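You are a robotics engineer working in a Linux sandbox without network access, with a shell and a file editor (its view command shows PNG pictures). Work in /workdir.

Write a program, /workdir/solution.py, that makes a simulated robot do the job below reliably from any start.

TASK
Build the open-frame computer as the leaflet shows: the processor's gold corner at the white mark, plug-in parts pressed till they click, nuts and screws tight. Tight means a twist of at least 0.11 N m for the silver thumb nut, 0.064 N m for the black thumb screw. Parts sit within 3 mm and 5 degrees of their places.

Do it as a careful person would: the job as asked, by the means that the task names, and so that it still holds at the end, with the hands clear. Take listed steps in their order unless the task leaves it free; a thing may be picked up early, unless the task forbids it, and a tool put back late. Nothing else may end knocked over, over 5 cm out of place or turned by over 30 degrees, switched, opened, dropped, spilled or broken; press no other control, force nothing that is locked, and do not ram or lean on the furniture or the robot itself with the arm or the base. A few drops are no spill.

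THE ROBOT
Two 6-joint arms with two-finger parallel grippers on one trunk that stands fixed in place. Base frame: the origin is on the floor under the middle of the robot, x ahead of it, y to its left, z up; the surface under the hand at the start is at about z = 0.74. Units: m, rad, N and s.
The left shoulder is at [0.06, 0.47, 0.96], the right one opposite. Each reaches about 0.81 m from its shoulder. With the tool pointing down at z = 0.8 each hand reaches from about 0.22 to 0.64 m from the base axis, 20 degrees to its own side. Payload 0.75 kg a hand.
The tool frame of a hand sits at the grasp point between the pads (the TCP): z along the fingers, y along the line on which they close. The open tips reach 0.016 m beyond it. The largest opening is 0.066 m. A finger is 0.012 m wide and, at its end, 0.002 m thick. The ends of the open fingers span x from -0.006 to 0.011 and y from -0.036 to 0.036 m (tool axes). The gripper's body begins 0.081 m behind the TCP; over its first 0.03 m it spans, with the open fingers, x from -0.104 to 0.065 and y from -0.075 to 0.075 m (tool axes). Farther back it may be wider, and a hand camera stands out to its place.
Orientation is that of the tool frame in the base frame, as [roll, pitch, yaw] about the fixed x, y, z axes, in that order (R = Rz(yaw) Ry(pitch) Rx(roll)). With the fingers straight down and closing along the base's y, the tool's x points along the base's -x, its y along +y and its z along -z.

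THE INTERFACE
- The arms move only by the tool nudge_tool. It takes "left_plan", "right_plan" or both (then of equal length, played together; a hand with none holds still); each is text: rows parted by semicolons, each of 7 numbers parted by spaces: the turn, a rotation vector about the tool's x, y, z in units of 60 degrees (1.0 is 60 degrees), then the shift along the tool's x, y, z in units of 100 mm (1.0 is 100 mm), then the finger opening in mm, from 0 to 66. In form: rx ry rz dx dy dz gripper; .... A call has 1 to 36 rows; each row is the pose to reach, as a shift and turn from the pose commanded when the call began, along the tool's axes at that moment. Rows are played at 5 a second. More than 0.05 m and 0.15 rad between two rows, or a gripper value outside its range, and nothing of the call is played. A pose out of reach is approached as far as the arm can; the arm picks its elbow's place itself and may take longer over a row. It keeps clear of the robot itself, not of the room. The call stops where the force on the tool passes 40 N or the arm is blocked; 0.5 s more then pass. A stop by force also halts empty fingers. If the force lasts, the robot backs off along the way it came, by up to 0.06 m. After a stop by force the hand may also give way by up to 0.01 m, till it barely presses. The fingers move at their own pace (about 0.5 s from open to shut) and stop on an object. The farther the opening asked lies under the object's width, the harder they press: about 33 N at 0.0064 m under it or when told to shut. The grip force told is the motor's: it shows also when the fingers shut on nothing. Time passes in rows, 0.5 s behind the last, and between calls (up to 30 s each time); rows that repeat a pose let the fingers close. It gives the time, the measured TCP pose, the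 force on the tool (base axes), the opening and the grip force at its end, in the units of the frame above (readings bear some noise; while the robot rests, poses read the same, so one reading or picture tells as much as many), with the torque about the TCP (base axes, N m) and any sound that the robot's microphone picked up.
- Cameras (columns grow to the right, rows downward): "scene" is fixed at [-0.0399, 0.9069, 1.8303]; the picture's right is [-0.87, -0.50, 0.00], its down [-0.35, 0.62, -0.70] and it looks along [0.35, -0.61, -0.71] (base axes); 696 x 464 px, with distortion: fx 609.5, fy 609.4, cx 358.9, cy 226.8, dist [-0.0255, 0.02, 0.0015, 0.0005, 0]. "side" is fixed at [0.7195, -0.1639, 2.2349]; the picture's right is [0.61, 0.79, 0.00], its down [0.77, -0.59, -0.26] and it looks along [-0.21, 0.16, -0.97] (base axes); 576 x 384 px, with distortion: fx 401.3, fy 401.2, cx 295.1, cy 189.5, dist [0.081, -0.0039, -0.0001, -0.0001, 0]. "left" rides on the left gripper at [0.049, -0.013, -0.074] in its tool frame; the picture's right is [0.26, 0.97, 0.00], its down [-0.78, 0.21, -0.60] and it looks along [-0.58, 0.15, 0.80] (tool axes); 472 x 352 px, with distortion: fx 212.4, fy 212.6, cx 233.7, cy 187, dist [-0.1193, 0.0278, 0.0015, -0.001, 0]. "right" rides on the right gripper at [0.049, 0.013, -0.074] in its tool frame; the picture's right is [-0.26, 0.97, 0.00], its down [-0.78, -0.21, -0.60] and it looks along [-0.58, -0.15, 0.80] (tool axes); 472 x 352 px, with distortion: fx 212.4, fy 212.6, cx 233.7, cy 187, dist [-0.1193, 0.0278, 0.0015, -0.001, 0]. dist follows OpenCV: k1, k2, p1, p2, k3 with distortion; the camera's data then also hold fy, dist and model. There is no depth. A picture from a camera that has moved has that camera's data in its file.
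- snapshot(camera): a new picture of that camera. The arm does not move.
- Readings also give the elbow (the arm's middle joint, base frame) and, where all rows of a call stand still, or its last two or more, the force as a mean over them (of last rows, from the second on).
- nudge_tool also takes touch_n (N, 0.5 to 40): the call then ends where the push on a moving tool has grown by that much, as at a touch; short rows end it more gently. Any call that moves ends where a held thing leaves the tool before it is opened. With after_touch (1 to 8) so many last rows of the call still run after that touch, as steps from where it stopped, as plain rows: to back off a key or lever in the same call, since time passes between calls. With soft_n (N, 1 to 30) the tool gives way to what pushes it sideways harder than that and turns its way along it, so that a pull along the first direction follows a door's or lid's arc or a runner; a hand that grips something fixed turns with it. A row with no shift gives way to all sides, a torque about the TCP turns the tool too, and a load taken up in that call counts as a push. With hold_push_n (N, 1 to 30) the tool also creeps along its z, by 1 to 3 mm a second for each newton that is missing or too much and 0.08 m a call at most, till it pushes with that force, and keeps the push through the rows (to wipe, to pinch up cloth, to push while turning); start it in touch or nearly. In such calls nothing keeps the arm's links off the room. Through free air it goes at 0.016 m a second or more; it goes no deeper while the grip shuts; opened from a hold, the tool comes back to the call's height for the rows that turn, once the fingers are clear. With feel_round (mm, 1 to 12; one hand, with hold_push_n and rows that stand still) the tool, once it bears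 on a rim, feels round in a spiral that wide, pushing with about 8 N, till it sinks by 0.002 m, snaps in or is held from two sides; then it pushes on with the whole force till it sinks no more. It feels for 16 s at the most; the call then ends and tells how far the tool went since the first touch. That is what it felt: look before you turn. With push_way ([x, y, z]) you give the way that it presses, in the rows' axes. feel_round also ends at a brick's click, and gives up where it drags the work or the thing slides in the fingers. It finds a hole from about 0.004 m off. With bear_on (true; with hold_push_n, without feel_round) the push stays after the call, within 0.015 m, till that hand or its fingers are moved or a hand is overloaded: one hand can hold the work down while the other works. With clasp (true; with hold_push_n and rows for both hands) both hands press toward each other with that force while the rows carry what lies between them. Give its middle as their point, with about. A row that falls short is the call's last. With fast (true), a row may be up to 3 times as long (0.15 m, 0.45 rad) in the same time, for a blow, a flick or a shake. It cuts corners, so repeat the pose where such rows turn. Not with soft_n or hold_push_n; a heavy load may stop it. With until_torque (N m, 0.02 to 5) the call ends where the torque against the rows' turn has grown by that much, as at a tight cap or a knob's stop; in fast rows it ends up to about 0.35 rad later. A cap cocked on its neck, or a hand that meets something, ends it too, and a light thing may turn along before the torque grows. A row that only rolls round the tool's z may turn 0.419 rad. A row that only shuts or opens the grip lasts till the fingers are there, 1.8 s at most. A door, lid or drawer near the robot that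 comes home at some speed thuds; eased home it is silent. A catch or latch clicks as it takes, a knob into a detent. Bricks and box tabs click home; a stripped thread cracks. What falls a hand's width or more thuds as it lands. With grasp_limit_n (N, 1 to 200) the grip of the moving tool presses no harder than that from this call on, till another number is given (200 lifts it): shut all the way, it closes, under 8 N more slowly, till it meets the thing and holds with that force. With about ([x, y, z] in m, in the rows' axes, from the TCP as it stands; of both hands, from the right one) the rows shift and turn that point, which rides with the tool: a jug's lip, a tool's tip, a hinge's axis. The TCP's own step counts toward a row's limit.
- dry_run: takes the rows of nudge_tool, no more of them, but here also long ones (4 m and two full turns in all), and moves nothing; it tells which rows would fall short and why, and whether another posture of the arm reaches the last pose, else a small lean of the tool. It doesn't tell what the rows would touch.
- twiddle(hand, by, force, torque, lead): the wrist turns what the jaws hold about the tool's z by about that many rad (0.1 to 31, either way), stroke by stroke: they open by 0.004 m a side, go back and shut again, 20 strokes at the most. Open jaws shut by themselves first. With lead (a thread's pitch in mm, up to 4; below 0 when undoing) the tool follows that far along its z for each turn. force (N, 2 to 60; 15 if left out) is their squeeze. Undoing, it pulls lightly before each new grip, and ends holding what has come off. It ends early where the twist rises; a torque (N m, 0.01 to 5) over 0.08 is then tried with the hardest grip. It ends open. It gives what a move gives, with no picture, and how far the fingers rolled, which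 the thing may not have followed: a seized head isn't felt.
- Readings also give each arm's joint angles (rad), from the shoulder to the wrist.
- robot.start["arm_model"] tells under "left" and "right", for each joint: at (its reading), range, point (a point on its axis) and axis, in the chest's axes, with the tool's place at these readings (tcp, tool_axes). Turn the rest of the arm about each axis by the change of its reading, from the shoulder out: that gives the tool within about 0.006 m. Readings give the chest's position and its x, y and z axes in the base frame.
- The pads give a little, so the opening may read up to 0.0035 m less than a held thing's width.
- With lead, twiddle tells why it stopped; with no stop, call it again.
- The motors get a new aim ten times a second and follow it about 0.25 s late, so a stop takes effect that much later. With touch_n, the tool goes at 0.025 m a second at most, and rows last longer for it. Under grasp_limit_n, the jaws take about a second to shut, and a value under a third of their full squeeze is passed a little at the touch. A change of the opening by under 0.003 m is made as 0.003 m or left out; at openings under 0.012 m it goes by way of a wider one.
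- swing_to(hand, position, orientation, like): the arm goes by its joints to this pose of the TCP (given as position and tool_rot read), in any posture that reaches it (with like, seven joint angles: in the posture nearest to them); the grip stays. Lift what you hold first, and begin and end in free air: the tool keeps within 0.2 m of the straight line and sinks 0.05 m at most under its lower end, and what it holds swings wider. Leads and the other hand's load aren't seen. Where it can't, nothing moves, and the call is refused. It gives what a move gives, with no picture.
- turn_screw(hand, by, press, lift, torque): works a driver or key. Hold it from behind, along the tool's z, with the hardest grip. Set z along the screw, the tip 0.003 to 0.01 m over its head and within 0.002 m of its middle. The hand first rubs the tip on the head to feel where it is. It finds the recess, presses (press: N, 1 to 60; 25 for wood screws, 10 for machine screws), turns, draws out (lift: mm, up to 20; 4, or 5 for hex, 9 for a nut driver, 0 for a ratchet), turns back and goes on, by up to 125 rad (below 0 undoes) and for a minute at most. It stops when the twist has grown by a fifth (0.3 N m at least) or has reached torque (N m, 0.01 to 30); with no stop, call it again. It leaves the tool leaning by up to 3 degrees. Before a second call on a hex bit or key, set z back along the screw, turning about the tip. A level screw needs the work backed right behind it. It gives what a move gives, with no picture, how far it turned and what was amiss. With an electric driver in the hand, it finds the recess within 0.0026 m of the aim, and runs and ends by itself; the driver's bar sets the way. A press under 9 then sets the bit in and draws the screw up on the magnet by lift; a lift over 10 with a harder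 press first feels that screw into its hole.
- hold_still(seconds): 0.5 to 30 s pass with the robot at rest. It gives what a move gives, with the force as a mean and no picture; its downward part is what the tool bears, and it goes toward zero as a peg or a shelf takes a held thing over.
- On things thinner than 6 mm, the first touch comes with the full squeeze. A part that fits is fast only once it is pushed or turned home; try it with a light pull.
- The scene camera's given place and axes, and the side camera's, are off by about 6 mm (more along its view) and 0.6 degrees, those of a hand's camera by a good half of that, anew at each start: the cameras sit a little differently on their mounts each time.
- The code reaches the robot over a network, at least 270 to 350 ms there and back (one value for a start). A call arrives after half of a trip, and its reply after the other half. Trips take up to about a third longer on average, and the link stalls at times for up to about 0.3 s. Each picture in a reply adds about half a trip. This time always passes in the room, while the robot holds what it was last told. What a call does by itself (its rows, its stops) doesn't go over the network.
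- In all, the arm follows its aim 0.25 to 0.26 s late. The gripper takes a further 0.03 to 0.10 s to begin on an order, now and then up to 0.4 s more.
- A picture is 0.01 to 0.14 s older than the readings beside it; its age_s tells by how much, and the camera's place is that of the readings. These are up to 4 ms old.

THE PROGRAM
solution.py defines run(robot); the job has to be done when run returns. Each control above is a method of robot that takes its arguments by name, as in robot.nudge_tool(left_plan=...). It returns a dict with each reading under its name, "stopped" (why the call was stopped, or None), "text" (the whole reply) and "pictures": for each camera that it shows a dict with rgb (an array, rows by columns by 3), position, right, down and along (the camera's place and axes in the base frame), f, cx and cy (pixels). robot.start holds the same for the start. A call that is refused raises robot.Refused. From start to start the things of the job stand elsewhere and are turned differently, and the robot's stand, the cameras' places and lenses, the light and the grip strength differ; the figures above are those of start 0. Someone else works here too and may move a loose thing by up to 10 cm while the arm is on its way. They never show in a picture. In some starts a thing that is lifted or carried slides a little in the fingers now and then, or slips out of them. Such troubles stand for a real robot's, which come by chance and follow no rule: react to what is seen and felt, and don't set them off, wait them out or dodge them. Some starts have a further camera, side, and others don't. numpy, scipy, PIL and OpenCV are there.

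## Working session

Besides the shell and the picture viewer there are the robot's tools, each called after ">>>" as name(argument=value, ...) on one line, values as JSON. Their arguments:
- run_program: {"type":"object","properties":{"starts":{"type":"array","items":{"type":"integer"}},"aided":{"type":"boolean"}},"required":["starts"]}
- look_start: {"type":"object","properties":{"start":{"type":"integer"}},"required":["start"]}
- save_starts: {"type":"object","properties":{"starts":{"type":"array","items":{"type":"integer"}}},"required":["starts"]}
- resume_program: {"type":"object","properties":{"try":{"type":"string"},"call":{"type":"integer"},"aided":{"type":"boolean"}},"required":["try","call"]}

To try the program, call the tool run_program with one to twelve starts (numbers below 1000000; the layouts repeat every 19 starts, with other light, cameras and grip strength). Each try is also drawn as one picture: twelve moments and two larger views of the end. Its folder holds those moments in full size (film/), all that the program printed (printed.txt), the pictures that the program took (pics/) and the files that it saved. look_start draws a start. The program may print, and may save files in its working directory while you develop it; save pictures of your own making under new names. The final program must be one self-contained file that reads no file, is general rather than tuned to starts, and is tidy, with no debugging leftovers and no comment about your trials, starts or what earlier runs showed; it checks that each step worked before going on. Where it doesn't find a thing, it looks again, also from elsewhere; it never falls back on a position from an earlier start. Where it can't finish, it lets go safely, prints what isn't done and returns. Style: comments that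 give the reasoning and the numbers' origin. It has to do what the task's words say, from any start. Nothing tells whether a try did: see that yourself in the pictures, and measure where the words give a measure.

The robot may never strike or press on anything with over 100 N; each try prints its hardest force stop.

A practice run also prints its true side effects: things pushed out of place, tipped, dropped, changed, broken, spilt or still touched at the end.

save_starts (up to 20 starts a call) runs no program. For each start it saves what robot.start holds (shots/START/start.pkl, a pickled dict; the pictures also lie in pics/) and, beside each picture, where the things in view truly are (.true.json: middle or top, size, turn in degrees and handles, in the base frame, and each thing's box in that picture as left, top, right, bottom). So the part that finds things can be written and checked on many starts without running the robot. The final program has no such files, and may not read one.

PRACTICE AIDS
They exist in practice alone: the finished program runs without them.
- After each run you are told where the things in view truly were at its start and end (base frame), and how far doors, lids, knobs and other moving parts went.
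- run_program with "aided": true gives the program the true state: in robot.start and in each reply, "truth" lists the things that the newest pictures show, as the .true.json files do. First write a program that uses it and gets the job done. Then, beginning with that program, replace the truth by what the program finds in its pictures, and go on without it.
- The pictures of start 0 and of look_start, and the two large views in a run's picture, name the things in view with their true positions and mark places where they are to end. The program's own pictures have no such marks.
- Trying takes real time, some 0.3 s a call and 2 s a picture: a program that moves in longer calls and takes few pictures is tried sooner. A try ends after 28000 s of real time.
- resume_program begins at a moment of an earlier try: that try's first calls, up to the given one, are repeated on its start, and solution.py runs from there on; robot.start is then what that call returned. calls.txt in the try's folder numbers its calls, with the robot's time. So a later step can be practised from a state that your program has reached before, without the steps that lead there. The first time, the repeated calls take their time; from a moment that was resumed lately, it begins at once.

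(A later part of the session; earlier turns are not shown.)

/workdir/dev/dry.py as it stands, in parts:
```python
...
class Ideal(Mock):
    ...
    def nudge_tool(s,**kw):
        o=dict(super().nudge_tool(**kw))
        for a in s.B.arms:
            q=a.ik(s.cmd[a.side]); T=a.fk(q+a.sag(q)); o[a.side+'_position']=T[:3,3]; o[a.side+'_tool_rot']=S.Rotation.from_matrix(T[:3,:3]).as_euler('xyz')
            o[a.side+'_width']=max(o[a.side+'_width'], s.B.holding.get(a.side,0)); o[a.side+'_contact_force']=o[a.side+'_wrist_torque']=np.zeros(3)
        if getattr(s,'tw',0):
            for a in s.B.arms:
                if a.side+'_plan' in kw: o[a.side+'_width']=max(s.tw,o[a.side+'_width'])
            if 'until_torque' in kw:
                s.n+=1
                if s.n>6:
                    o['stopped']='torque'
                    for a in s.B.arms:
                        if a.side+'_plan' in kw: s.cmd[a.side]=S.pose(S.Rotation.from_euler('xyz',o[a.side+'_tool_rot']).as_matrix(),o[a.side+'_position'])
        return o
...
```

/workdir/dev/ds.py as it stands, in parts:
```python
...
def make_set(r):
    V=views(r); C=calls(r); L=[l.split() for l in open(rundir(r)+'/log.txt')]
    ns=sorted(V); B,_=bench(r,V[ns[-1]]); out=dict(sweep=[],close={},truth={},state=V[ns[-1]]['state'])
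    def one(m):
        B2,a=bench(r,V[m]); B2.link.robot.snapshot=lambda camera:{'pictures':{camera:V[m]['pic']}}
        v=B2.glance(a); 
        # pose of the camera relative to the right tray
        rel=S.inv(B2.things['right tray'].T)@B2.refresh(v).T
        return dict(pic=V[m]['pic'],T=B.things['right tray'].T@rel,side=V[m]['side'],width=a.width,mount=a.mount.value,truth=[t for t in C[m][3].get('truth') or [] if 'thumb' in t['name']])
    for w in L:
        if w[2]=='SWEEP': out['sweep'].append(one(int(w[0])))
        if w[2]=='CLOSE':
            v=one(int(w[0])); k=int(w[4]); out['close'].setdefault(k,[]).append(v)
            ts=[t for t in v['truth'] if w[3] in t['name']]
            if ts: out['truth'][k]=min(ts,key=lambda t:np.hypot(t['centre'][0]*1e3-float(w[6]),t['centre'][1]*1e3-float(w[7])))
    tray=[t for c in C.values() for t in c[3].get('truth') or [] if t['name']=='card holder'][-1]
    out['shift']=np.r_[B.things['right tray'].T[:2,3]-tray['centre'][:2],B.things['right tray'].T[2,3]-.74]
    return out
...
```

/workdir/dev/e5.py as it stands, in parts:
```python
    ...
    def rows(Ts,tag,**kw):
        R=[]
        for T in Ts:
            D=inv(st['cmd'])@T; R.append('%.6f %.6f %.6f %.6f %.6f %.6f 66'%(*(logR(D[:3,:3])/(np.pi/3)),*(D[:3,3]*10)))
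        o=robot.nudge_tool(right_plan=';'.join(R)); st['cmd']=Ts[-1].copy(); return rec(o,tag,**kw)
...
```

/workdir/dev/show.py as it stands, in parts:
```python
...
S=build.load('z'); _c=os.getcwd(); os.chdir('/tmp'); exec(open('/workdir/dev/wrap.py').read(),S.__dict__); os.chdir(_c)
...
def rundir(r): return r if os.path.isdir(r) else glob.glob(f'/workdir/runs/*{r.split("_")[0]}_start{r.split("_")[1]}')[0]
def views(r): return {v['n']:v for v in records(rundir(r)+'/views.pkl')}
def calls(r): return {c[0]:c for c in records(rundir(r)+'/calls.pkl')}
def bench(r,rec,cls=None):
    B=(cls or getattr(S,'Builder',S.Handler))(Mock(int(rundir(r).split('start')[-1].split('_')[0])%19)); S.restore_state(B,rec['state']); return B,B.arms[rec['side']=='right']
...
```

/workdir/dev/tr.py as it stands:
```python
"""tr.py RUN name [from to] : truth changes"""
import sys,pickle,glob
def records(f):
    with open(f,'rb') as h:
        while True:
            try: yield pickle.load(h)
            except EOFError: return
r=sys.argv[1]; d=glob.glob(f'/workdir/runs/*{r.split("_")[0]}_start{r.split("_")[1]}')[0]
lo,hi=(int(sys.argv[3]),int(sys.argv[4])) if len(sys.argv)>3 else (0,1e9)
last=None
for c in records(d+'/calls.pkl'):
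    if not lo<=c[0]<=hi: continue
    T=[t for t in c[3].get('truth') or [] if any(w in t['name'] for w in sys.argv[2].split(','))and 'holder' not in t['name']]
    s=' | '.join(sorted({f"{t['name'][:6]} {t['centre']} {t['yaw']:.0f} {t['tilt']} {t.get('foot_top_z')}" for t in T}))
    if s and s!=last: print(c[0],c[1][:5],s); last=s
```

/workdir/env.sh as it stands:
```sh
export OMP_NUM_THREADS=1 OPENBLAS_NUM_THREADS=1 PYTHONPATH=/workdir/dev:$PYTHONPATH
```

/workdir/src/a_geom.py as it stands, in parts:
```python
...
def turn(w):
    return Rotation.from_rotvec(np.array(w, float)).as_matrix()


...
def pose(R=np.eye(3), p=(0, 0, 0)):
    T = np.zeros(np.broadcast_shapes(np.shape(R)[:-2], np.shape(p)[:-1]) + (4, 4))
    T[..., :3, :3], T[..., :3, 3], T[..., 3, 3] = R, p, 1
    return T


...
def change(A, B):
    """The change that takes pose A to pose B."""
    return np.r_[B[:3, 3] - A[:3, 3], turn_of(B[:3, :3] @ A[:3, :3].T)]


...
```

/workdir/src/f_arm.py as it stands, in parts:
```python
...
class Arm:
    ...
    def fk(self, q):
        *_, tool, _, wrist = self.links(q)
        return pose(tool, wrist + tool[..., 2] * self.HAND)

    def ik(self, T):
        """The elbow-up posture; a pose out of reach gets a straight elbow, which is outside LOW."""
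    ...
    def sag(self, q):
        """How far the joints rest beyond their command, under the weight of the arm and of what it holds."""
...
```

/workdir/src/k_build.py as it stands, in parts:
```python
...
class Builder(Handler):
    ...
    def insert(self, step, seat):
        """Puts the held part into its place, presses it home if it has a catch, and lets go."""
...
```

```bash
cd /workdir; . ./env.sh; cat > dev/stops.py <<'E'
import sys,re; sys.path.insert(0,'dev')
from show import *
np.set_printoptions(precision=0,suppress=True,linewidth=170)
from scipy.spatial.transform import Rotation as Ro
for r in sys.argv[1:]:
    C=calls(r); V=views(r); B,_=bench(r,V[min(V)])
    log=open(rundir(r)+'/log.txt').read().split('\n'); settled={int(l.split()[0]) for l in log if ' settle ' in l}
    for arm in B.arms:
        cmd=None; sd=arm.side; last=None
        for n in sorted(C):
            c=C[n]
            if sd+'_plan' not in c[2]: continue
            rep=c[3]; rows=np.array([[float(x) for x in w.split()] for w in c[2][sd+'_plan'].split(';')])
            T=S.pose(Ro.from_euler('xyz',rep[sd+'_tool_rot']).as_matrix(),rep[sd+'_position']); q=arm.ik(T)
            if rep['stopped']:
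                cmd=T; print(r,n,sd,'STOP dq',-arm.sag(q)*1e3,'dx',S.change(T,arm.fk(q-arm.sag(q)))*1e3,'q',q*100); last=None
            elif cmd is not None:
                cmd=cmd@S.pose(S.turn(rows[-1,:3]*np.pi/3),rows[-1,3:6]*.1)
                if (n in settled or n+1 in settled) and (last is None or np.abs(q-last).max()>.2):
                    last=q; print('      ',n,'dq',(q-arm.sag(q)-arm.ik(cmd))*1e3,'dx',S.change(cmd,arm.fk(q-arm.sag(q)))*1e3,'q',q*100)
E
python3 dev/stops.py 22_100 22_99 22_96 2>&1 | head -70
```

```text
22_100 197 right STOP dq [ -0. -20.  -8.   0.  -0.  -0.] dx [  5.   5.  11.  21. -20.  -0.] q [ 80.  51. 178.   3.  82.  65.]
       200 dq [  2. -13.  -9.  -2.   1.  -7.] dx [  3.   4.   8.  14. -17.  10.] q [ 81.  50. 178.   2.  81.  64.]
22_100 205 right STOP dq [ -0. -20.  -8.   0.  -0.  -0.] dx [  5.   5.  11.  21. -20.  -0.] q [ 81.  50. 181.   3.  78.  83.]
       284 dq [  1. -21.  -5. -13.  -1.  -1.] dx [  5.   4.   7.  17. -21.  13.] q [ 96.  48. 202. -37. 106. -39.]
       297 dq [  7. -27.   3. -13. -12.  -1.] dx [  1.   7.  13.  28. -17.  21.] q [126. 107.  99. -84. 167. 230.]
       318 dq [  3. -25.  -2.  -6.   1.  -5.] dx [  2.   3.  13.  17. -20.  10.] q [ 93.  68. 140.   2. 107. 152.]
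       339 dq [  5. -14.  -8.  -3.   4.  -7.] dx [  1.   5.   9.  13. -13.  14.] q [  93.   71.  140.    3.  103. -289.]
22_100 362 right STOP dq [ -0. -24.  -9.   0.   0.  -0.] dx [  4.   6.  14.  26. -20.  -0.] q [ 93.  71. 140.   2. 104.  59.]
       365 dq [ -1.  -9. -17.   4.   0. -22.] dx [  4.   6.   9.  22. -14.  19.] q [ 93.  70. 139.   2. 102.  55.]
22_100 371 right STOP dq [ -0. -23.  -9.   0.  -0.  -0.] dx [  4.   6.  14.  26. -20.  -0.] q [ 93.  69. 145.   2.  98. 100.]
22_99 247 right STOP dq [ -0. -24. -11.  -0.   0.  -0.] dx [  3.   3.  16.  23. -26.   0.] q [ 72.  66. 117.  -0. 132.   7.]
       250 dq [  1. -18.  -4.   1.  -3.  -6.] dx [  2.   2.  11.  18. -18.   7.] q [ 72.  64. 117.   0. 131.   6.]
22_99 256 right STOP dq [ -0. -24. -11.   0.  -0.  -0.] dx [  3.   3.  16.  23. -27.  -0.] q [ 72.  63. 122.   0. 126.  11.]
       281 dq [  1. -22.  -7.   5.  -4. -12.] dx [  6.   5.   9.  21. -25.   8.] q [ 56.  37. 208. -15.  74. -70.]
22_99 291 right STOP dq [ -0. -17.  -6.  -1.   1.  -0.] dx [  5.   3.   7.  11. -19.   0.] q [ 55.  42. 209. -17.  71. -69.]
       320 dq [  2.  -6. -10.  -1.   1.  -0.] dx [  4.   3.   2.   8. -13.   3.] q [ 63.  39. 227. -28.  96. -22.]
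       339 dq [  4.  -6. -22.  -1.   7.   6.] dx [  3.   4.  10.  11. -18.   7.] q [  33.   67.  149.  122.  103. -198.]
       362 dq [  2.   1. -32.  -5.  14.  -1.] dx [  3.   2.   9.   6. -17.   3.] q [ 65.  87.  72.  -3. 155. -94.]
       375 dq [  4.   2. -28.  -6.  12.   2.] dx [  2.   3.   7.   3. -14.   2.] q [  66.   86.   77.   -3.  149. -288.]
22_99 411 right STOP dq [ -0. -27. -11.  -0.  -0.  -0.] dx [  3.   3.  19.  23. -30.   0.] q [ 65.  85.  81.  -2. 146.  18.]
       414 dq [  2. -10. -19.  -1.   1.  -9.] dx [  3.   4.  12.  16. -24.  12.] q [ 66.  83.  81.  -2. 144.  16.]
22_99 421 right STOP dq [ -0. -26. -11.  -0.  -0.  -0.] dx [  4.   3.  18.  23. -30.   0.] q [ 65.  79.  92.  -2. 136.  23.]
22_96 184 right STOP dq [ -0. -22. -10.   0.   0.  -0.] dx [  4.   2.  13.  16. -27.  -0.] q [ 54.  46. 151.   1. 120.  33.]
       187 dq [  2. -15.  -9.  -0.   3. -17.] dx [  2.   2.   9.  10. -18.  19.] q [ 54.  44. 151.   1. 119.  30.]
22_96 193 right STOP dq [ -0. -21. -10.   0.  -0.  -0.] dx [  4.   2.  13.  16. -27.  -0.] q [ 54.  44. 155.   1. 114.  59.]
       215 dq [ -1. -13.  -9.  10.   1. -13.] dx [  6.   2.   5.  12. -21.   3.] q [ 12.  26. 227.   5.  88.  -2.]
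       229 dq [  1. -13. -25.   1.   6.  -2.] dx [  5.   3.  15.  14. -30.   5.] q [ 39.  52. 136.  24. 112. 208.]
       289 dq [  3. -20. -15.   2.   2.  -4.] dx [  3.   4.  15.  17. -29.   7.] q [ 48.  63. 115.   2. 138. 173.]
       300 dq [  2.  -9. -18.  -0.   5.  -3.] dx [  4.   3.  10.  10. -20.   5.] q [  48.   65.  118.    2.  134. -289.]
22_96 333 right STOP dq [ -0. -24. -11.   0.   0.  -0.] dx [  4.   2.  16.  16. -31.  -0.] q [ 48.  64. 120.   2. 132.  21.]
       336 dq [ -0.  -7. -19.  -2.   2.  -8.] dx [  5.   2.   9.   9. -22.   9.] q [ 48.  62. 120.   1. 130.  20.]
22_96 343 right STOP dq [ -0. -24. -11.   0.  -0.  -0.] dx [  4.   2.  15.  16. -31.  -0.] q [ 47.  59. 128.   2. 123.  23.]
```

```bash
cd /workdir; . ./env.sh; cut -c1-150 runs/022_start113/log.txt | grep -v "fits\|looked\|refit\|seek\|settle\|marks" | awk '/STEP nut 2/{p=1} p' | head -24;  python3 dev/tr.py 22_113 nut 0 500| cut -c1-170 | tail -8; echo; cut -c1-150 runs/022_start111/log.txt | grep -v "fits\|looked\|refit\|seek\|settle\|marks" | awk '/STEP processor/{p=1} /STEP heat/{p=0} p' | head -30; python3 dev/tr.py 22_111 processor 0 100| cut -c1-170
```

```text
278 693 STEP nut 2
286 714 inspect nut 2 0.282 0.232 [232.5 -255.4 755] [0.195 -0.195 0.961]
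288 719 inspect nut 2 0.245 0.237 [233.9 -250.5 755.2] [0.699 0.216 0.682]
290 727 inspect nut 2 0.267 0.265 [232.5 -255.4 754.8] [0.5 -0.866 0]
292 732 inspect nut 2 0.364 0.323 [233.2 -256.1 753.9] [0 0 1]
294 738 inspect nut 2 0.374 0.316 [233.2 -256.1 753.9] [0 0 1]
294 738 as other 0.535
296 742 inspect nut 2 0.478 0.443 [225.5 -296.4 755] [0 0.276 0.961]
298 751 inspect nut 2 0.271 0.256 [231.1 -300.6 754.8] [-0.809 0.588 0]
300 755 inspect nut 2 0.256 0.226 [231.8 -299.9 754.8] [-0.809 0.588 0]
302 760 inspect nut 2 0.24 0.236 [231.8 -300.6 754.8] [-0.809 0.588 0]
304 770 inspect nut 2 0.246 0.228 [231.8 -300.6 754.8] [-0.809 0.588 0]
304 770 as other 0.491
310 786 inspect nut 2 0.521 0.431 [229.7 -301.2 754.9] [-0.276 0 0.961]
312 796 inspect nut 2 0.316 0.276 [230.4 -302.6 754.9] [-0.276 0 0.961]
314 800 inspect nut 2 0.298 0.272 [233.2 -300.5 754.7] [-0.669 0.743 0]
317 812 inspect nut 2 0.316 0.29 [231.1 -301.9 754.9] [-0.276 0 0.961]
319 816 inspect nut 2 0.365 0.294 [230.4 -301.9 754.9] [-0.276 0 0.961]
319 816 as other 0.517
321 821 inspect nut 2 0.534 0.487 [228.3 -255.4 754.9] [-0.276 0 0.961]
323 829 inspect nut 2 0.312 0.307 [233.2 -255.4 754.7] [0.5 -0.866 0]
325 835 inspect nut 2 0.296 0.286 [231.1 -257.5 753.8] [0 0 1]
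327 839 inspect nut 2 0.313 0.244 [233.2 -256.1 753.7] [0 0 1]
327 839 as other 0.525
251 nudge silver [0.19, -0.115, 0.749] -11 90 [0.738, 0.76] | silver [0.305, -0.006, 0.778] 107 0 [0.771, 0.785]
255 nudge silver [0.19, -0.115, 0.749] -11 90 [0.738, 0.76] | silver [0.305, -0.006, 0.777] 138 0 [0.77, 0.784]
257 nudge silver [0.19, -0.115, 0.749] -11 90 [0.738, 0.76] | silver [0.305, -0.006, 0.777] 135 0 [0.77, 0.784]
262 nudge silver [0.19, -0.115, 0.749] -11 90 [0.738, 0.76] | silver [0.305, -0.006, 0.777] -86 0 [0.77, 0.784]
263 nudge silver [0.19, -0.115, 0.749] -11 90 [0.738, 0.76] | silver [0.305, -0.006, 0.777] -85 0 [0.77, 0.784]
273 nudge silver [0.19, -0.115, 0.749] -11 90 [0.738, 0.76] | silver [0.305, -0.006, 0.777] -94 0 [0.77, 0.784]
274 nudge silver [0.19, -0.115, 0.749] -11 90 [0.738, 0.76] | silver [0.305, -0.006, 0.777] -101 0 [0.77, 0.784]
275 nudge silver [0.19, -0.115, 0.749] -11 90 [0.738, 0.76] | silver [0.305, -0.006, 0.777] -102 0 [0.77, 0.784]

23 82 STEP processor
23 82 LEG processor left 2 True [-0.007 0.017 -1] [0.001 0.001 -1] [0.354 -0.008 0.762] [0.001 0.001 1] True
25 90 confirm processor 0.587
30 99 shut 38.7 37
31 101   * nudge_tool stopped in row 5 (left hand): the held thing left the tool; the commanded pose is now the measured one stopped in row 5 (left ha
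31 101 TROUBLE processor stopped in row 5 (left hand): the held thing left the tool; the commanded pose is now the measured one
37 110 again 0.22/0.81
41 118 LEG processor left 1.46 True [-0.096 0.323 -0.942] [0.003 -0.257 -0.966] [0.355 -0.009 0.762] [0 0.002 1] True
43 122 confirm processor 0.397
50 134 shut 32.8 37
52 136 lifted 32.8 [0 0.1 0.5 -0.3 -1.7 0]
57 154 over [0.3 -1.5 32.8] 1.15 [-1.9 2.4 0] 32.8
63 165 hover [0.4 -0.9 7.3] 0.833 [-0.1 3.7 -2.7] 32.8
64 168 down [-2.7 0.2 0.7] 0.507 [4.2 -4.7 4.3] 32.8
66 168 seen [-2.7 1.4 0.5] 0.745 [4.2 -4.7 4.3] 32.8
73 180 hover [0.8 -3.2 9.6] 1.67 [3.5 -4.9 -1.6] 32.8
77 190 down [-4.1 1.9 0.4] 0.702 [-0.1 -0.6 0.5] 32.8
79 190 seen [-3.9 2.1 -1.1] 1.26 [-0.1 -0.6 0.5] 32.8
83 197 hover [0.3 -0.7 10.9] 0.803 [4 -5.1 -3.1] 32.8
84 201 down [-2.7 4.1 1.5] 0.74 [-6.3 10.8 1.9] 32.8
85 206 ring [-0.2 0.8 -3.2] 0.715 [1.1 -0.8 -1.1] 32.8
87 206 seen [-0.5 1.9 -3.2] 5.53 [1.1 -0.8 -1.1] 32.8
88 210 slid [-0.7 0.9 -2.5] 0.379 [4.5 -8.2 -2] 32.8
90 210 home? [-0.5 0.8 -3.1] 0.345 [4.5 -8.2 -2] 32.8
95 217 let go [-0.1 -0.3 -4.4] 0.684
95 217    truth processor 217 [0.355 -0.012 0.763] 90 0 [0.761 0.766]
95 217    truth processor 217 [0.355 -0.012 0.763] 90 0 [0.761 0.766]
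96 220 MARK processor
96 220 TOOK processor 138 real 522
1 nudge proces [0.295, 0.362, 0.756] -84 0 [0.754, 0.759]
30 nudge proces [0.294, 0.361, 0.757] -85 1 [0.754, 0.76]
31 nudge proces [0.297, 0.36, 0.756] -85 0 [0.754, 0.759]
50 nudge proces [0.297, 0.36, 0.757] -84 1 [0.754, 0.759]
51 nudge proces [0.3, 0.358, 0.778] -84 1 [0.775, 0.781]
52 snaps proces [0.301, 0.358, 0.778] -84 1 [0.775, 0.781]
53 nudge proces [0.3, 0.358, 0.778] -84 1 [0.775, 0.78]
54 nudge proces [0.354, -0.013, 0.796] 90 1 [0.793, 0.799]
55 nudge proces [0.355, -0.014, 0.797] 90 1 [0.794, 0.8]
58 nudge proces [0.357, -0.013, 0.778] 90 0 [0.775, 0.78]
60 nudge proces [0.355, -0.01, 0.772] 90 1 [0.769, 0.775]
61 snaps proces [0.355, -0.011, 0.772] 90 1 [0.769, 0.775]
64 nudge proces [0.352, -0.01, 0.766] 90 1 [0.763, 0.769]
66 snaps proces [0.352, -0.011, 0.766] 90 0 [0.763, 0.769]
67 nudge proces [0.353, -0.013, 0.771] 90 1 [0.769, 0.774]
68 snaps proces [0.354, -0.013, 0.771] 90 1 [0.769, 0.774]
69 nudge proces [0.356, -0.01, 0.775] 90 0 [0.773, 0.778]
71 nudge proces [0.356, -0.011, 0.777] 90 0 [0.775, 0.78]
72 nudge proces [0.356, -0.014, 0.776] 90 0 [0.773, 0.778]
74 nudge proces [0.355, -0.011, 0.776] 90 2 [0.773, 0.779]
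76 nudge proces [0.355, -0.011, 0.775] 90 1 [0.773, 0.778]
77 nudge proces [0.351, -0.01, 0.767] 90 2 [0.763, 0.77]
78 snaps proces [0.351, -0.01, 0.767] 90 1 [0.764, 0.77]
80 nudge proces [0.353, -0.012, 0.775] 90 0 [0.773, 0.778]
82 nudge proces [0.355, -0.013, 0.778] 90 1 [0.776, 0.781]
84 nudge proces [0.352, -0.008, 0.769] 90 2 [0.766, 0.772]
85 nudge proces [0.355, -0.011, 0.764] 90 2 [0.761, 0.767]
87 snaps proces [0.355, -0.011, 0.765] 90 2 [0.762, 0.768]
88 nudge proces [0.354, -0.012, 0.765] 90 2 [0.762, 0.768]
90 snaps proces [0.354, -0.011, 0.765] 90 2 [0.762, 0.768]
91 nudge proces [0.354, -0.011, 0.766] 90 2 [0.763, 0.769]
92 nudge proces [0.355, -0.012, 0.763] 90 0 [0.761, 0.766]
```

```bash
cd /workdir; . ./env.sh; cut -c1-150 runs/022_start113/log.txt | grep -v "fits\|looked\|refit\|seek\|settle\|marks" | awk '/STEP processor/{p=1} /STEP socket/{p=0} p' | head -50; python3 dev/tr.py 22_113 processor 0 130| cut -c1-170; python3 dev/tr.py 22_103 processor 28 116| cut -c1-170; grep -h "shut [0-9.]* 37" runs/*/log.txt | awk '{printf "%s ", $4}'
```

```text
22 77 STEP processor
22 77 LEG processor left 1.58 True [-0.135 0.008 -0.991] [-0.13 0 -0.992] [0.309 0.038 0.762] [0.001 0.001 1] True
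24 82 confirm processor 0.516
30 94 shut 35.5 37
32 95 lifted 35.5 [0.3 -0.1 -1.4 -0.9 0.1 1.8]
37 113 over [-0.8 -2.3 32] 1.66 [-2.2 2.7 -0.5] 35.5
42 120 hover [0.6 -0.1 9.2] 1.19 [-0.6 0 -0.2] 35.5
43 125 down [0.8 -0.7 4.8] 0.525 [1.2 -1 4.2] 35.5
44 130 ring [-0.4 1.6 3.5] 0.135 [-2.8 2.9 4.4] 35.5
45 135 ring [0.3 0.6 3.5] 0.166 [-2.5 4.4 6.2] 35.5
46 140 ring [-0 0.5 3.5] 0.205 [-2.8 5.1 6.7] 35.5
47 145 ring [-0.1 0.5 3.5] 0.0602 [-2.4 3.8 7.6] 35.5
49 145 seen [-0.7 0.3 3] 3.39 [-2.4 3.8 7.6] 35.5
50 149 slid [-0.6 0.2 3.7] 0.313 [-4.4 4.8 8.6] 35.5
52 149 home? [-0.3 0.3 3.1] 2.05 [-4.4 4.8 8.6] 35.5
57 158 hover [-0.4 0.6 8.6] 2.57 [3.9 -3.7 -2.5] 35.5
62 170 down [-0.5 1.1 4.5] 0.219 [-3.9 7 3.7] 35.5
63 174 ring [-0.8 0.8 4.4] 0.361 [-6.7 8.3 2.3] 35.5
64 179 ring [-0.2 -0 4.5] 0.212 [-5.1 5.7 3.2] 35.5
65 184 ring [-0.1 -0.3 4.5] 0.143 [-3.5 4.6 3.1] 35.5
66 189 ring [-0.6 -0.1 4.5] 0.303 [-4.6 5.8 3.9] 35.5
68 189 seen [-1 -0.2 3.9] 1.85 [-4.6 5.8 3.9] 35.5
72 196 hover [0.4 0.5 7.8] 1.78 [4.2 -5.2 -3.7] 35.5
73 200 down [-1.9 0.8 4.3] 0.265 [-1.8 2.7 2.1] 35.5
74 205 ring [-1.6 0.3 4.5] 0.296 [0.1 -0.3 1.6] 35.5
75 210 ring [-0.4 -0 4.2] 0.216 [-2.7 2.2 2.1] 35.5
76 215 ring [-0.8 1.5 4.3] 0.449 [-5.9 8 3] 35.5
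77 220 ring [0.8 -0.8 4.1] 0.231 [-4.2 4.4 2.5] 35.5
79 220 seen [0.8 -0.7 3.9] 0.922 [-4.2 4.4 2.5] 35.5
80 224 TROUBLE processor the processor does not go in
84 228 swing 0.70@-2 0.69@-2 0.70@-0 0.70@0 0.71@1 0.69@-3
86 233 LEG processor left 16.7 False [-0.146 -0.154 -0.977] [-0.171 -0.104 -0.98] [0.428 0.452 0.746] [0 0 1] True
88 240 tilt 0.991 [-3.2 0.3 31.9]
91 244 tilt 0.945 [0.7 0.1 12.6]
96 254 confirm processor 0.633
96 254 LEG processor left 1.58 True [-0.264 0.073 -0.962] [-0.258 -0.001 -0.966] [0.31 0.039 0.762] [0.001 0 1] True
98 257 confirm processor 0.638
106 273 shut 38.7 37
107 276 TROUBLE processor the processor has slipped out
116 289 again 0.63/2.22
116 289 LEG processor left 1.28 True [-0.266 0.094 -0.959] [-0.258 -0.001 -0.966] [0.309 0.039 0.762] [0.001 0 1] True
118 294 confirm processor 0.634
123 303 shut 32.6 37
125 304 lifted 32.6 [0.5 0.1 0.8 -0 1 -0.1]
130 319 over [-0.3 -1.2 28.6] 0.647 [-5 7.5 -0.2] 32.6
134 327 hover [-0.1 0.9 8.3] 0.818 [-0.6 0.8 -1.2] 32.6
135 331 down [-2 0.4 1] 0.316 [4.5 -5.1 2.9] 32.6
137 331 seen [-0.91 0.396 -0.055] 0.604 [4.5 -5.1 2.9] 32.6
138 334 slid [-0.116 0.346 -0.832] 0.0776 [-3 3.2 2.8] 32.6
140 334 home? [-0.511 0.375 -0.673] 0.972 [-3 3.2 2.8] 32.6
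1 nudge proces [0.247, 0.425, 0.756] -90 0 [0.754, 0.759]
30 nudge proces [0.247, 0.424, 0.76] -90 13 [0.753, 0.767]
31 nudge proces [0.25, 0.424, 0.78] -90 13 [0.774, 0.787]
32 snaps proces [0.249, 0.424, 0.781] -90 13 [0.774, 0.787]
33 nudge proces [0.248, 0.424, 0.78] -90 13 [0.774, 0.787]
34 nudge proces [0.303, 0.035, 0.796] -88 12 [0.789, 0.803]
35 nudge proces [0.303, 0.035, 0.796] -88 12 [0.79, 0.803]
37 snaps proces [0.303, 0.035, 0.797] -88 12 [0.79, 0.803]
38 nudge proces [0.302, 0.036, 0.778] -89 11 [0.771, 0.784]
40 nudge proces [0.305, 0.037, 0.773] -88 10 [0.766, 0.779]
43 nudge proces [0.305, 0.037, 0.768] -88 9 [0.762, 0.774]
44 nudge proces [0.304, 0.039, 0.767] -88 10 [0.761, 0.773]
45 nudge proces [0.305, 0.038, 0.767] -88 10 [0.761, 0.773]
46 nudge proces [0.304, 0.038, 0.767] -88 10 [0.761, 0.773]
50 nudge proces [0.305, 0.038, 0.768] -89 9 [0.761, 0.774]
53 nudge proces [0.305, 0.04, 0.771] -89 10 [0.764, 0.778]
55 nudge proces [0.306, 0.039, 0.771] -89 9 [0.764, 0.778]
56 nudge proces [0.305, 0.039, 0.773] -89 9 [0.766, 0.78]
58 nudge proces [0.303, 0.038, 0.774] -89 8 [0.768, 0.78]
60 nudge proces [0.306, 0.038, 0.775] -89 8 [0.769, 0.781]
61 nudge proces [0.306, 0.038, 0.773] -89 8 [0.768, 0.779]
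62 nudge proces [0.305, 0.039, 0.768] -89 8 [0.762, 0.774]
63 nudge proces [0.304, 0.039, 0.768] -89 8 [0.762, 0.774]
64 nudge proces [0.305, 0.038, 0.768] -89 8 [0.762, 0.774]
66 nudge proces [0.304, 0.038, 0.768] -89 8 [0.762, 0.774]
69 nudge proces [0.306, 0.038, 0.773] -89 8 [0.767, 0.779]
70 snaps proces [0.306, 0.039, 0.773] -89 8 [0.767, 0.779]
71 nudge proces [0.305, 0.038, 0.772] -89 7 [0.767, 0.778]
73 nudge proces [0.303, 0.039, 0.769] -89 6 [0.763, 0.774]
74 nudge proces [0.303, 0.038, 0.769] -89 6 [0.764, 0.774]
75 nudge proces [0.305, 0.038, 0.769] -89 6 [0.763, 0.774]
76 nudge proces [0.304, 0.04, 0.769] -89 6 [0.763, 0.774]
77 nudge proces [0.305, 0.037, 0.769] -89 6 [0.763, 0.774]
80 nudge proces [0.303, 0.039, 0.795] -89 6 [0.79, 0.8]
81 nudge proces [0.304, 0.038, 0.795] -89 5 [0.791, 0.8]
82 nudge proces [0.325, 0.037, 0.838] -89 5 [0.834, 0.843]
85 nudge proces [0.325, 0.037, 0.839] -89 5 [0.834, 0.843]
87 nudge proces [0.422, 0.45, 0.782] -107 5 [0.777, 0.786]
89 nudge proces [0.426, 0.45, 0.762] -107 5 [0.758, 0.767]
92 nudge proces [0.426, 0.448, 0.754] -106 4 [0.75, 0.758]
93 nudge proces [0.427, 0.448, 0.754] -106 4 [0.75, 0.758]
94 nudge proces [0.426, 0.448, 0.748] -106 0 [0.746, 0.751]
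106 nudge proces [0.426, 0.447, 0.748] -106 0 [0.746, 0.751]
107 nudge proces [0.428, 0.447, 0.768] -105 1 [0.766, 0.771]
108 nudge proces [0.427, 0.447, 0.768] -105 1 [0.766, 0.771]
109 nudge proces [0.427, 0.447, 0.748] -105 0 [0.746, 0.751]
123 nudge proces [0.427, 0.448, 0.748] -105 0 [0.746, 0.751]
124 nudge proces [0.428, 0.447, 0.768] -105 0 [0.765, 0.77]
127 nudge proces [0.304, 0.037, 0.792] -90 1 [0.789, 0.795]
128 nudge proces [0.304, 0.037, 0.793] -90 1 [0.79, 0.796]
130 snaps proces [0.305, 0.037, 0.793] -90 1 [0.79, 0.796]
28 nudge proces [0.297, 0.375, 0.756] -90 0 [0.754, 0.759]
37 nudge proces [0.297, 0.375, 0.756] -89 0 [0.754, 0.759]
38 nudge proces [0.3, 0.375, 0.778] -90 1 [0.776, 0.781]
39 snaps proces [0.301, 0.375, 0.778] -90 3 [0.774, 0.781]
40 nudge proces [0.3, 0.376, 0.777] -90 3 [0.774, 0.781]
41 nudge proces [0.354, -0.017, 0.795] -90 1 [0.792, 0.798]
42 nudge proces [0.354, -0.016, 0.794] -90 1 [0.791, 0.796]
45 nudge proces [0.356, -0.016, 0.779] -90 1 [0.776, 0.782]
47 nudge proces [0.356, -0.01, 0.773] -90 1 [0.77, 0.776]
49 nudge proces [0.355, -0.008, 0.771] -90 2 [0.768, 0.775]
50 nudge proces [0.353, -0.009, 0.77] -90 2 [0.767, 0.774]
52 nudge proces [0.355, -0.007, 0.765] -90 4 [0.761, 0.769]
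53 snaps proces [0.355, -0.007, 0.765] -90 5 [0.761, 0.769]
55 nudge proces [0.353, -0.01, 0.77] -90 4 [0.767, 0.774]
56 snaps proces [0.353, -0.009, 0.77] -90 4 [0.766, 0.774]
57 nudge proces [0.356, -0.013, 0.775] -90 3 [0.771, 0.778]
59 nudge proces [0.354, -0.009, 0.774] -90 3 [0.77, 0.777]
61 nudge proces [0.355, -0.011, 0.776] -90 3 [0.773, 0.779]
63 nudge proces [0.353, -0.007, 0.767] -90 3 [0.763, 0.771]
66 nudge proces [0.355, -0.008, 0.775] -90 3 [0.772, 0.779]
68 nudge proces [0.357, -0.012, 0.779] -90 2 [0.775, 0.782]
70 nudge proces [0.354, -0.009, 0.777] -90 3 [0.773, 0.78]
71 snaps proces [0.354, -0.009, 0.777] -90 3 [0.774, 0.781]
72 nudge proces [0.352, -0.008, 0.767] -90 2 [0.763, 0.77]
75 nudge proces [0.355, -0.007, 0.766] -90 4 [0.761, 0.77]
78 nudge proces [0.354, -0.006, 0.766] -90 4 [0.762, 0.77]
79 nudge proces [0.355, -0.007, 0.765] -89 4 [0.761, 0.769]
105 nudge proces [0.355, -0.007, 0.765] -89 5 [0.761, 0.769]
106 nudge proces [0.357, -0.004, 0.786] -89 5 [0.781, 0.79]
108 nudge proces [0.357, -0.004, 0.787] -89 5 [0.783, 0.791]
109 nudge proces [0.307, -0.471, 1.109] 179 11 [1.102, 1.115]
113 nudge proces [0.312, -0.467, 0.742] -10 180 [0.74, 0.745]
32.7 35.4 38.8 38.8 32.8 38.7 35.3 38.8 38.7 32.8 35.5 38.7 32.6 35.3 38.9 
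```

```bash
cd /workdir; cat src/i_find.py src/g_bench.py
```

```text
# ----------------------------------------------------------------------------------------------
# Finding things.
# ----------------------------------------------------------------------------------------------

# Where each part stands in its holder, if it is there.
HOLDERS = {
    'processor': ('left tray', at(-115.4, 55.5, 14.4)), 'heat shield': ('left tray', at(-55, 55, 6)),
    'memory 1': ('left tray', at(-50, -40, 6)), 'memory 2': ('left tray', at(-50, -88, 6)),
    'disk': ('left tray', at(100, -75, 6)), 'socket frame': ('right tray', at(-50, 45, 14)),
    'sound card': ('right tray', at(20.1, -8.2, 7)), 'fan': ('left tray', at(10, 50, 6)),
    'cooler': ('left tray', at(114.5, 50, 6)), 'graphics card': ('right tray', at(90.6, 23.9, 7))}


@functools.cache
def as_sought(name):
    """A tray is plain grey and may be half covered, so it is sought together with the parts that stand in it."""
    if not name.endswith('tray'):
        return PARTS[name]
    solids = PARTS[name].shape.solids
    for other, (holder, T) in list(HOLDERS.items())[:7]:
        if holder == name:
            solids = solids + placed(PARTS[other.rstrip(' 12')].shape.solids, T[:3, 3] / MM)
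    return Part(Shape(solids))


class MAP:
    """A grid over the bench, for maps of heights above the table."""
    LOW, STEP, SHAPE = np.array([0.1, -0.7]), 3 * MM, (300, 467)

    @classmethod
    def cells(cls, points):
        cells = np.clip(np.rint((points[..., :2] - cls.LOW) / cls.STEP), 0, np.subtract(cls.SHAPE, 1)).astype(np.int32)
        return cells[..., 0], cells[..., 1]


def region_round(place, reach):
    """A rectangle round a place, as far as it is on the table and within reach."""
    return np.clip(np.array([place[:2] - reach, place[:2] + reach]), (0.18, -0.6), (0.82, 0.6))


def within(region, place):
    return bool(((place[:2] > region[0]) & (place[:2] < region[1])).all())


def pushed(mm):
    """The doubt about something that may have slid on the table by about so much."""
    return spread(np.array([mm, mm, 0]), np.array([0, 0, mm / 4]))


Guess = collections.namedtuple('Guess', 'merit T belief colour')


class Finder(Mover):
    GOOD = 0.38  # the merit of a right guess is 0.4 to 0.75, that of a wrong one mostly under 0.35

    def evidence(self, views):
        return [Evidence(self.refresh(view)) for view in views]

    def heights(self, skip=None):
        """The height of the known things over each cell of the map."""
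        heights = np.zeros(MAP.SHAPE, np.float32)
        solids = [apply(thing.T, corners) for thing in self.things.values() if thing.found and thing is not skip
                  for corners in thing.part.shape.corners]
        for corners in sorted(solids, key=lambda corners: corners[:, 2].max()):
            cv2.fillConvexPoly(heights, cv2.convexHull(np.column_stack(MAP.cells(corners)[::-1])), corners[:, 2].max() - TABLE)
        return heights

    def map_clutter(self, views):
        """Marks where the pictures show something else than the table or a tray, such as a cable."""
        xy = MAP.LOW + np.moveaxis(np.indices(MAP.SHAPE), 0, -1) * MAP.STEP
        points, odd, seen = np.insert(xy, 2, TABLE, axis=2), 0, 0.1
        for e in self.evidence(views):
            pixels, depth = e.view.project(points)
            sight = e.view.inside(pixels) & (depth > 0.05) & (depth < e.view.lookup(e.depth, pixels) + 15 * MM)
            odd, seen = odd + sight * (e.view.lookup(e.known - e.anything, pixels) < -2), seen + sight
        self.clutter = (cv2.blur(odd / seen, (3, 3)) > 0.4).astype(np.float32)

    def oddness(self, thing):
        """From 0 to 2: how far a loose thing is from lying as it can, and how deep it is in something else."""
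        tilt = np.arccos(np.clip((thing.part.rests @ (thing.T @ thing.part.likes)[:, 2, :3].T).max(), -1, 1))
        points = apply(thing.T, thing.part.cloud)
        gaps = [points[:, 2] - TABLE, *(t.part.shape.gap(apply(inv(t.T), points))
                                        for t in self.things.values() if t.found and t is not thing)]
        return np.clip(tilt / (25 * DEG) - 0.3, 0, 1) + np.clip(abs(np.min(gaps)) / (6 * MM) - 0.5, 0, 1)

    def weigh(self, thing, evidence, T, cov, J=None, lying=True):
        """Tries a pose in the views that show most of it. Its merit is mainly the share of edges that fit."""
        before, shape = self.belief.saved(), thing.part.shape
        self.put(thing, T, cov, J)
        seen = np.array([e.score(shape, T[None])[1][0] for e in evidence])
        fits = [self.track(thing, evidence[k].view, 0.1) for k in np.argsort(-seen)[:3] if seen[k] >= min(0.15 * seen.max(), 600)]
        gain, pixels = np.sum([e.score(shape, (e.T @ inv(self.refresh(e.view).T) @ thing.T)[None]) for e in evidence], 0)[:, 0]
        edges = sum(fit.quality * fit.weight for fit in fits) / (sum(fit.weight for fit in fits) + 10)
        merit = edges + 0.06 * gain / (pixels + 30) - (0.1 * self.oddness(thing) if thing.part.loose and lying else 0)
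        guess = Guess(merit, thing.T, self.belief.saved(), gain / (pixels + 30))
        self.belief.restore(before)
        thing.found = False
        return guess

    def guesses(self, thing, evidence, places, count=6):
        """Poses near these places, the best first."""
        part = thing.part
        if part.loose:
            yaws, cov = np.arange(0, 360, 15), spread(0.1 * part.shape.radius / MM + 1.5, 9)
        else:  # These stand flat on the table and roughly face the robot.
            yaws, cov = np.arange(-45, 46, 15), spread(np.array([20, 20, 0.3]), np.array([0.1, 0.1, 5]))
        # A part that has dropped may lie on the board, whose slots and sockets are up to 26 mm high.
        levels = np.clip(cv2.medianBlur(self.heights(), 5)[MAP.cells(places)] - 6 * MM, 0, 20 * MM) * part.loose
        found = sorted((search(part, evidence, place, count, yaws, level) for place, level in zip(places, levels)),
                       key=lambda poses: -poses[0][0])
        found = [[(score, T) for score, T in poses if part.loose or T[0, 0] > 0.6] for poses in found]
        poses = [T for rank, poses in enumerate(found) for _, T in poses[:max(1, count - 3 * rank)]]
        return sorted((self.weigh(thing, evidence, T, cov) for T in poses), key=lambda guess: -guess.merit)

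    def adopt(self, thing, guess, least):
        if guess.merit > least:
            self.belief.restore(guess.belief)
            thing.found = True
        return thing.found

    def in_holder(self, thing):
        holder, local = HOLDERS[thing.name]
        holder = self.things[holder]
        return holder.T @ local, spread(1.2, 1.5), lever(holder.T[:3, :3] @ local[:3, 3]) @ holder.J

    def track_fixed(self, thing, view):
        """The frame and the trays only stand on the table. One that is in plain view but does not fit has been pushed along."""
        fit = self.track(thing, view, 0.3)
        if fit.quality < 0.3 and fit.weight > 80:
            before = self.belief.saved()
            self.belief.loosen(thing.estimate, pushed(12))
            again = self.track(thing, view, 0.42)
            self.note('refit', thing.name, fit.quality, fit.weight, again.quality, change(fit.T, again.T)[:3] / MM)
            if again.quality <= 0.42:
                self.belief.restore(before)

    def glance(self, arm, *things):
        """A picture from where the hand is. The fixed things in it tell where that is; then the named things are fitted."""
        view = self.view(arm)
        for name in ('frame', 'left tray', 'right tray'):
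            if self.things[name].found:
                self.track_fixed(self.things[name], view)
        view.fits = [self.track(thing, view) for thing in things]
        return view

    def look(self, target, distance, elevations=(75, 60, 45), points=None, earlier=(), arms=None, skip=None):
        """Looks at a place with the hand that is better placed, and from another side than in the earlier views."""
        def price(cameras):
            ways = -cameras[:, :3, 2]
            return sum(2.5 * np.exp((ways @ -view.T[:3, 2] - 1) / 0.12) for view in earlier)

        arms = arms or sorted(self.arms, key=lambda arm: norm(arm.shoulder - target))
        for arm, farther in itertools.product(arms, (0, 0.04, 0.1)):
            if not arm.held:
                with contextlib.suppress(Trouble):
                    self.clear_for(arm, target)
                    self.go(arm, self.viewpoint(arm, target, distance + farther, elevations, points, price, skip), arm.OPEN)
                    return self.glance(arm)
        raise Trouble('no place to look from')

    def seek(self, thing, region, views=()):
        """Finds a loose thing: from afar, then from near by and from other sides until one pose clearly wins."""
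        thing.found, views, part = False, list(views), thing.part
        distance = np.clip(0.115 + 1.5 * part.shape.radius, 0, 0.27)
        low, high = np.array(region)
        spots = (low + (high - low) * share for share in itertools.cycle([(0.5, 0.5), (0.3, 0.8), (0.7, 0.2), (0.3, 0.2), (0.7, 0.8)]))
        for attempt in range(11):
            guesses, near = [], []
            if views:
                evidence = self.evidence(views[-4:])
                guesses = self.guesses(thing, evidence, seeds(part.shape, evidence, region, 3 if part.shape.radius > 0.03 else 5))
            if guesses:
                best = guesses[0]
                middle = apply(best.T, part.shape.centre)
                near = [view for view in views if hasattr(view, 'aim') and norm(view.aim - middle) < 0.02 + part.shape.radius / 2]
                rival = max((g.merit for g in guesses if apart(part, g.T, best.T) > 0.45), default=0)
                self.note('seek', thing.name, attempt, best.merit, rival, len(near), middle, best.T[2, :3])
                if near and best.merit - rival > (0.12, 0.06, 0)[min(len(near), 3) - 1] and self.adopt(thing, best, self.GOOD - 0.02 * len(near)):
                    return
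            if guesses and best.merit > 0.2 and len(near) < 3:
                # While the hand goes there, the guess stands in as an obstacle.
                self.put(thing, best.T, spread(5, 5))
                points = apply(best.T, part.cloud[::7])
                views.append(self.look(middle, distance, points=points[points[:, 2] > middle[2]], earlier=near, skip=thing))
                views[-1].aim, thing.found = middle, False
            else:
                views.append(self.look(np.r_[next(spots), TABLE], 0.27, (80, 65), earlier=views[-2:]))
        raise Trouble(f'the {thing.kind} was not found')

    def find_fixed(self, name, region, views, least):
        thing = self.things[name]
        for attempt in range(4):
            evidence = self.evidence(views[-4:])
            thing.part = as_sought(name)
            guesses = self.guesses(thing, evidence, seeds(thing.part.shape, evidence, region, 2), 5)
            thing.part = PARTS[name]
            if guesses and self.adopt(thing, guesses[0], least):
                return
            views.append(self.look(np.r_[np.mean(region, 0), TABLE], 0.36, (70, 55), earlier=views[-2:]))
        raise Trouble(f'the {name} was not found')


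# ----------------------------------------------------------------------------------------------
# The bench: what lies where, as the hands' cameras have seen it.
# ----------------------------------------------------------------------------------------------

class Thing:
    """Its estimate is a pose in the tool frame while an arm holds it, on its base once it is built in, else in the base frame."""

    def __init__(self, name, belief):
        self.name, self.kind, self.estimate = name, name.rstrip(' 12'), belief.new(np.eye(4), 0)
        self.part, self.found, self.arm, self.base = PARTS[self.kind], False, None, None

    @property
    def T(self):
        return (self.arm.hand if self.arm else self.base.T if self.base else np.eye(4)) @ self.estimate.value

    @property
    def J(self):
        if self.base:
            R = self.base.T[:3, :3]
            return lever(R @ self.estimate.value[:3, 3]) @ self.base.J + both(R) @ self.estimate.J
        return self.arm.carried(self.estimate, self.arm.q) if self.arm else self.estimate.J

    @property
    def centre(self):
        return apply(self.T, self.part.centre)


class Bench:
    def __init__(self, robot):
        self.link, self.belief = Link(robot), Filter()
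        self.arms = [Arm(self.link, side, self.belief) for side in ('left', 'right')]
        names = [kind + number for kind in PARTS for number in ((' 1', ' 2') if kind in ('nut', 'memory', 'screw') else ('',))]
        self.things = {name: Thing(name, self.belief) for name in names}

    def other(self, arm):
        return self.arms[arm is self.arms[0]]

    def view(self, arm, picture=None):
        view = View(picture or self.link.call('snapshot', camera=arm.side)['pictures'][arm.side])
        view.arm, view.q, view.postures = arm, arm.q, [(each, each.q, each.width) for each in self.arms]
        return self.refresh(view)

    def refresh(self, view):
        """Gives a view the latest poses: of its camera, and of every known shape but its own hand's body."""
        view.T = view.arm.hand_at(view.q) @ view.arm.mount.value
        view.scene = {'table': (TABLE_TOP, np.eye(4)), 'stand': (STAND, np.eye(4))}
        view.scene.update({name: (thing.part.shape, thing.T) for name, thing in self.things.items() if thing.found})
        for arm, q, width in view.postures:
            view.scene[arm.side + ' fingers'] = (fingers(round(width / MM * 2) / 2), arm.hand_at(q))
            if arm is not view.arm:
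                view.scene['other hand'] = (BODY, arm.hand_at(q))
        return view

    def fit(self, view, name, J):
        """Fits a shape whose pose has the errors J; returns the fit and the means to take it into the filter."""
        T = self.refresh(view).scene[name][1]
        carry = lever(T[:3, 3] - view.T[:3, 3])
        J = J - carry @ view.arm.carried(view.arm.mount, view.q)
        # The filter no longer holds the unsteady error of a hand that has moved on since the picture.
        cov = self.belief.doubt(J) + FIT + (0 if view.q is view.arm.q else 2 * carry @ REST @ carry.T)
        fit = Fit(view, name, T, cov)
        return fit, lambda: self.belief.update(J, cov, change(T, fit.T), fit.info)

    def track(self, thing, view, least=0.16):
        """Corrects a thing's pose by a view, if it fits there; returns the fit."""
        fit, accept = self.fit(view, thing.name, thing.J)
        if fit.quality > least:
            accept()
        return fit

    def track_fingers(self, view):
        """The fingers in a hand's own picture tell how its camera sits."""
        fit, accept = self.fit(view, view.arm.side + ' fingers', view.arm.errors(view.q))
        if fit.quality > 0.2:
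            accept()
        return fit

    def put(self, thing, T, cov, J=None):
        """Says where a loose thing is."""
        thing.found, thing.base = True, None
        self.belief.redefine(thing.estimate, T, thing.estimate.J * 0 if J is None else J, cov)

    def put_on(self, thing, base, local, cov):
        """Says where a thing sits on its base; from here on it moves with that."""
        self.put(thing, local, cov)
        thing.base = base
```

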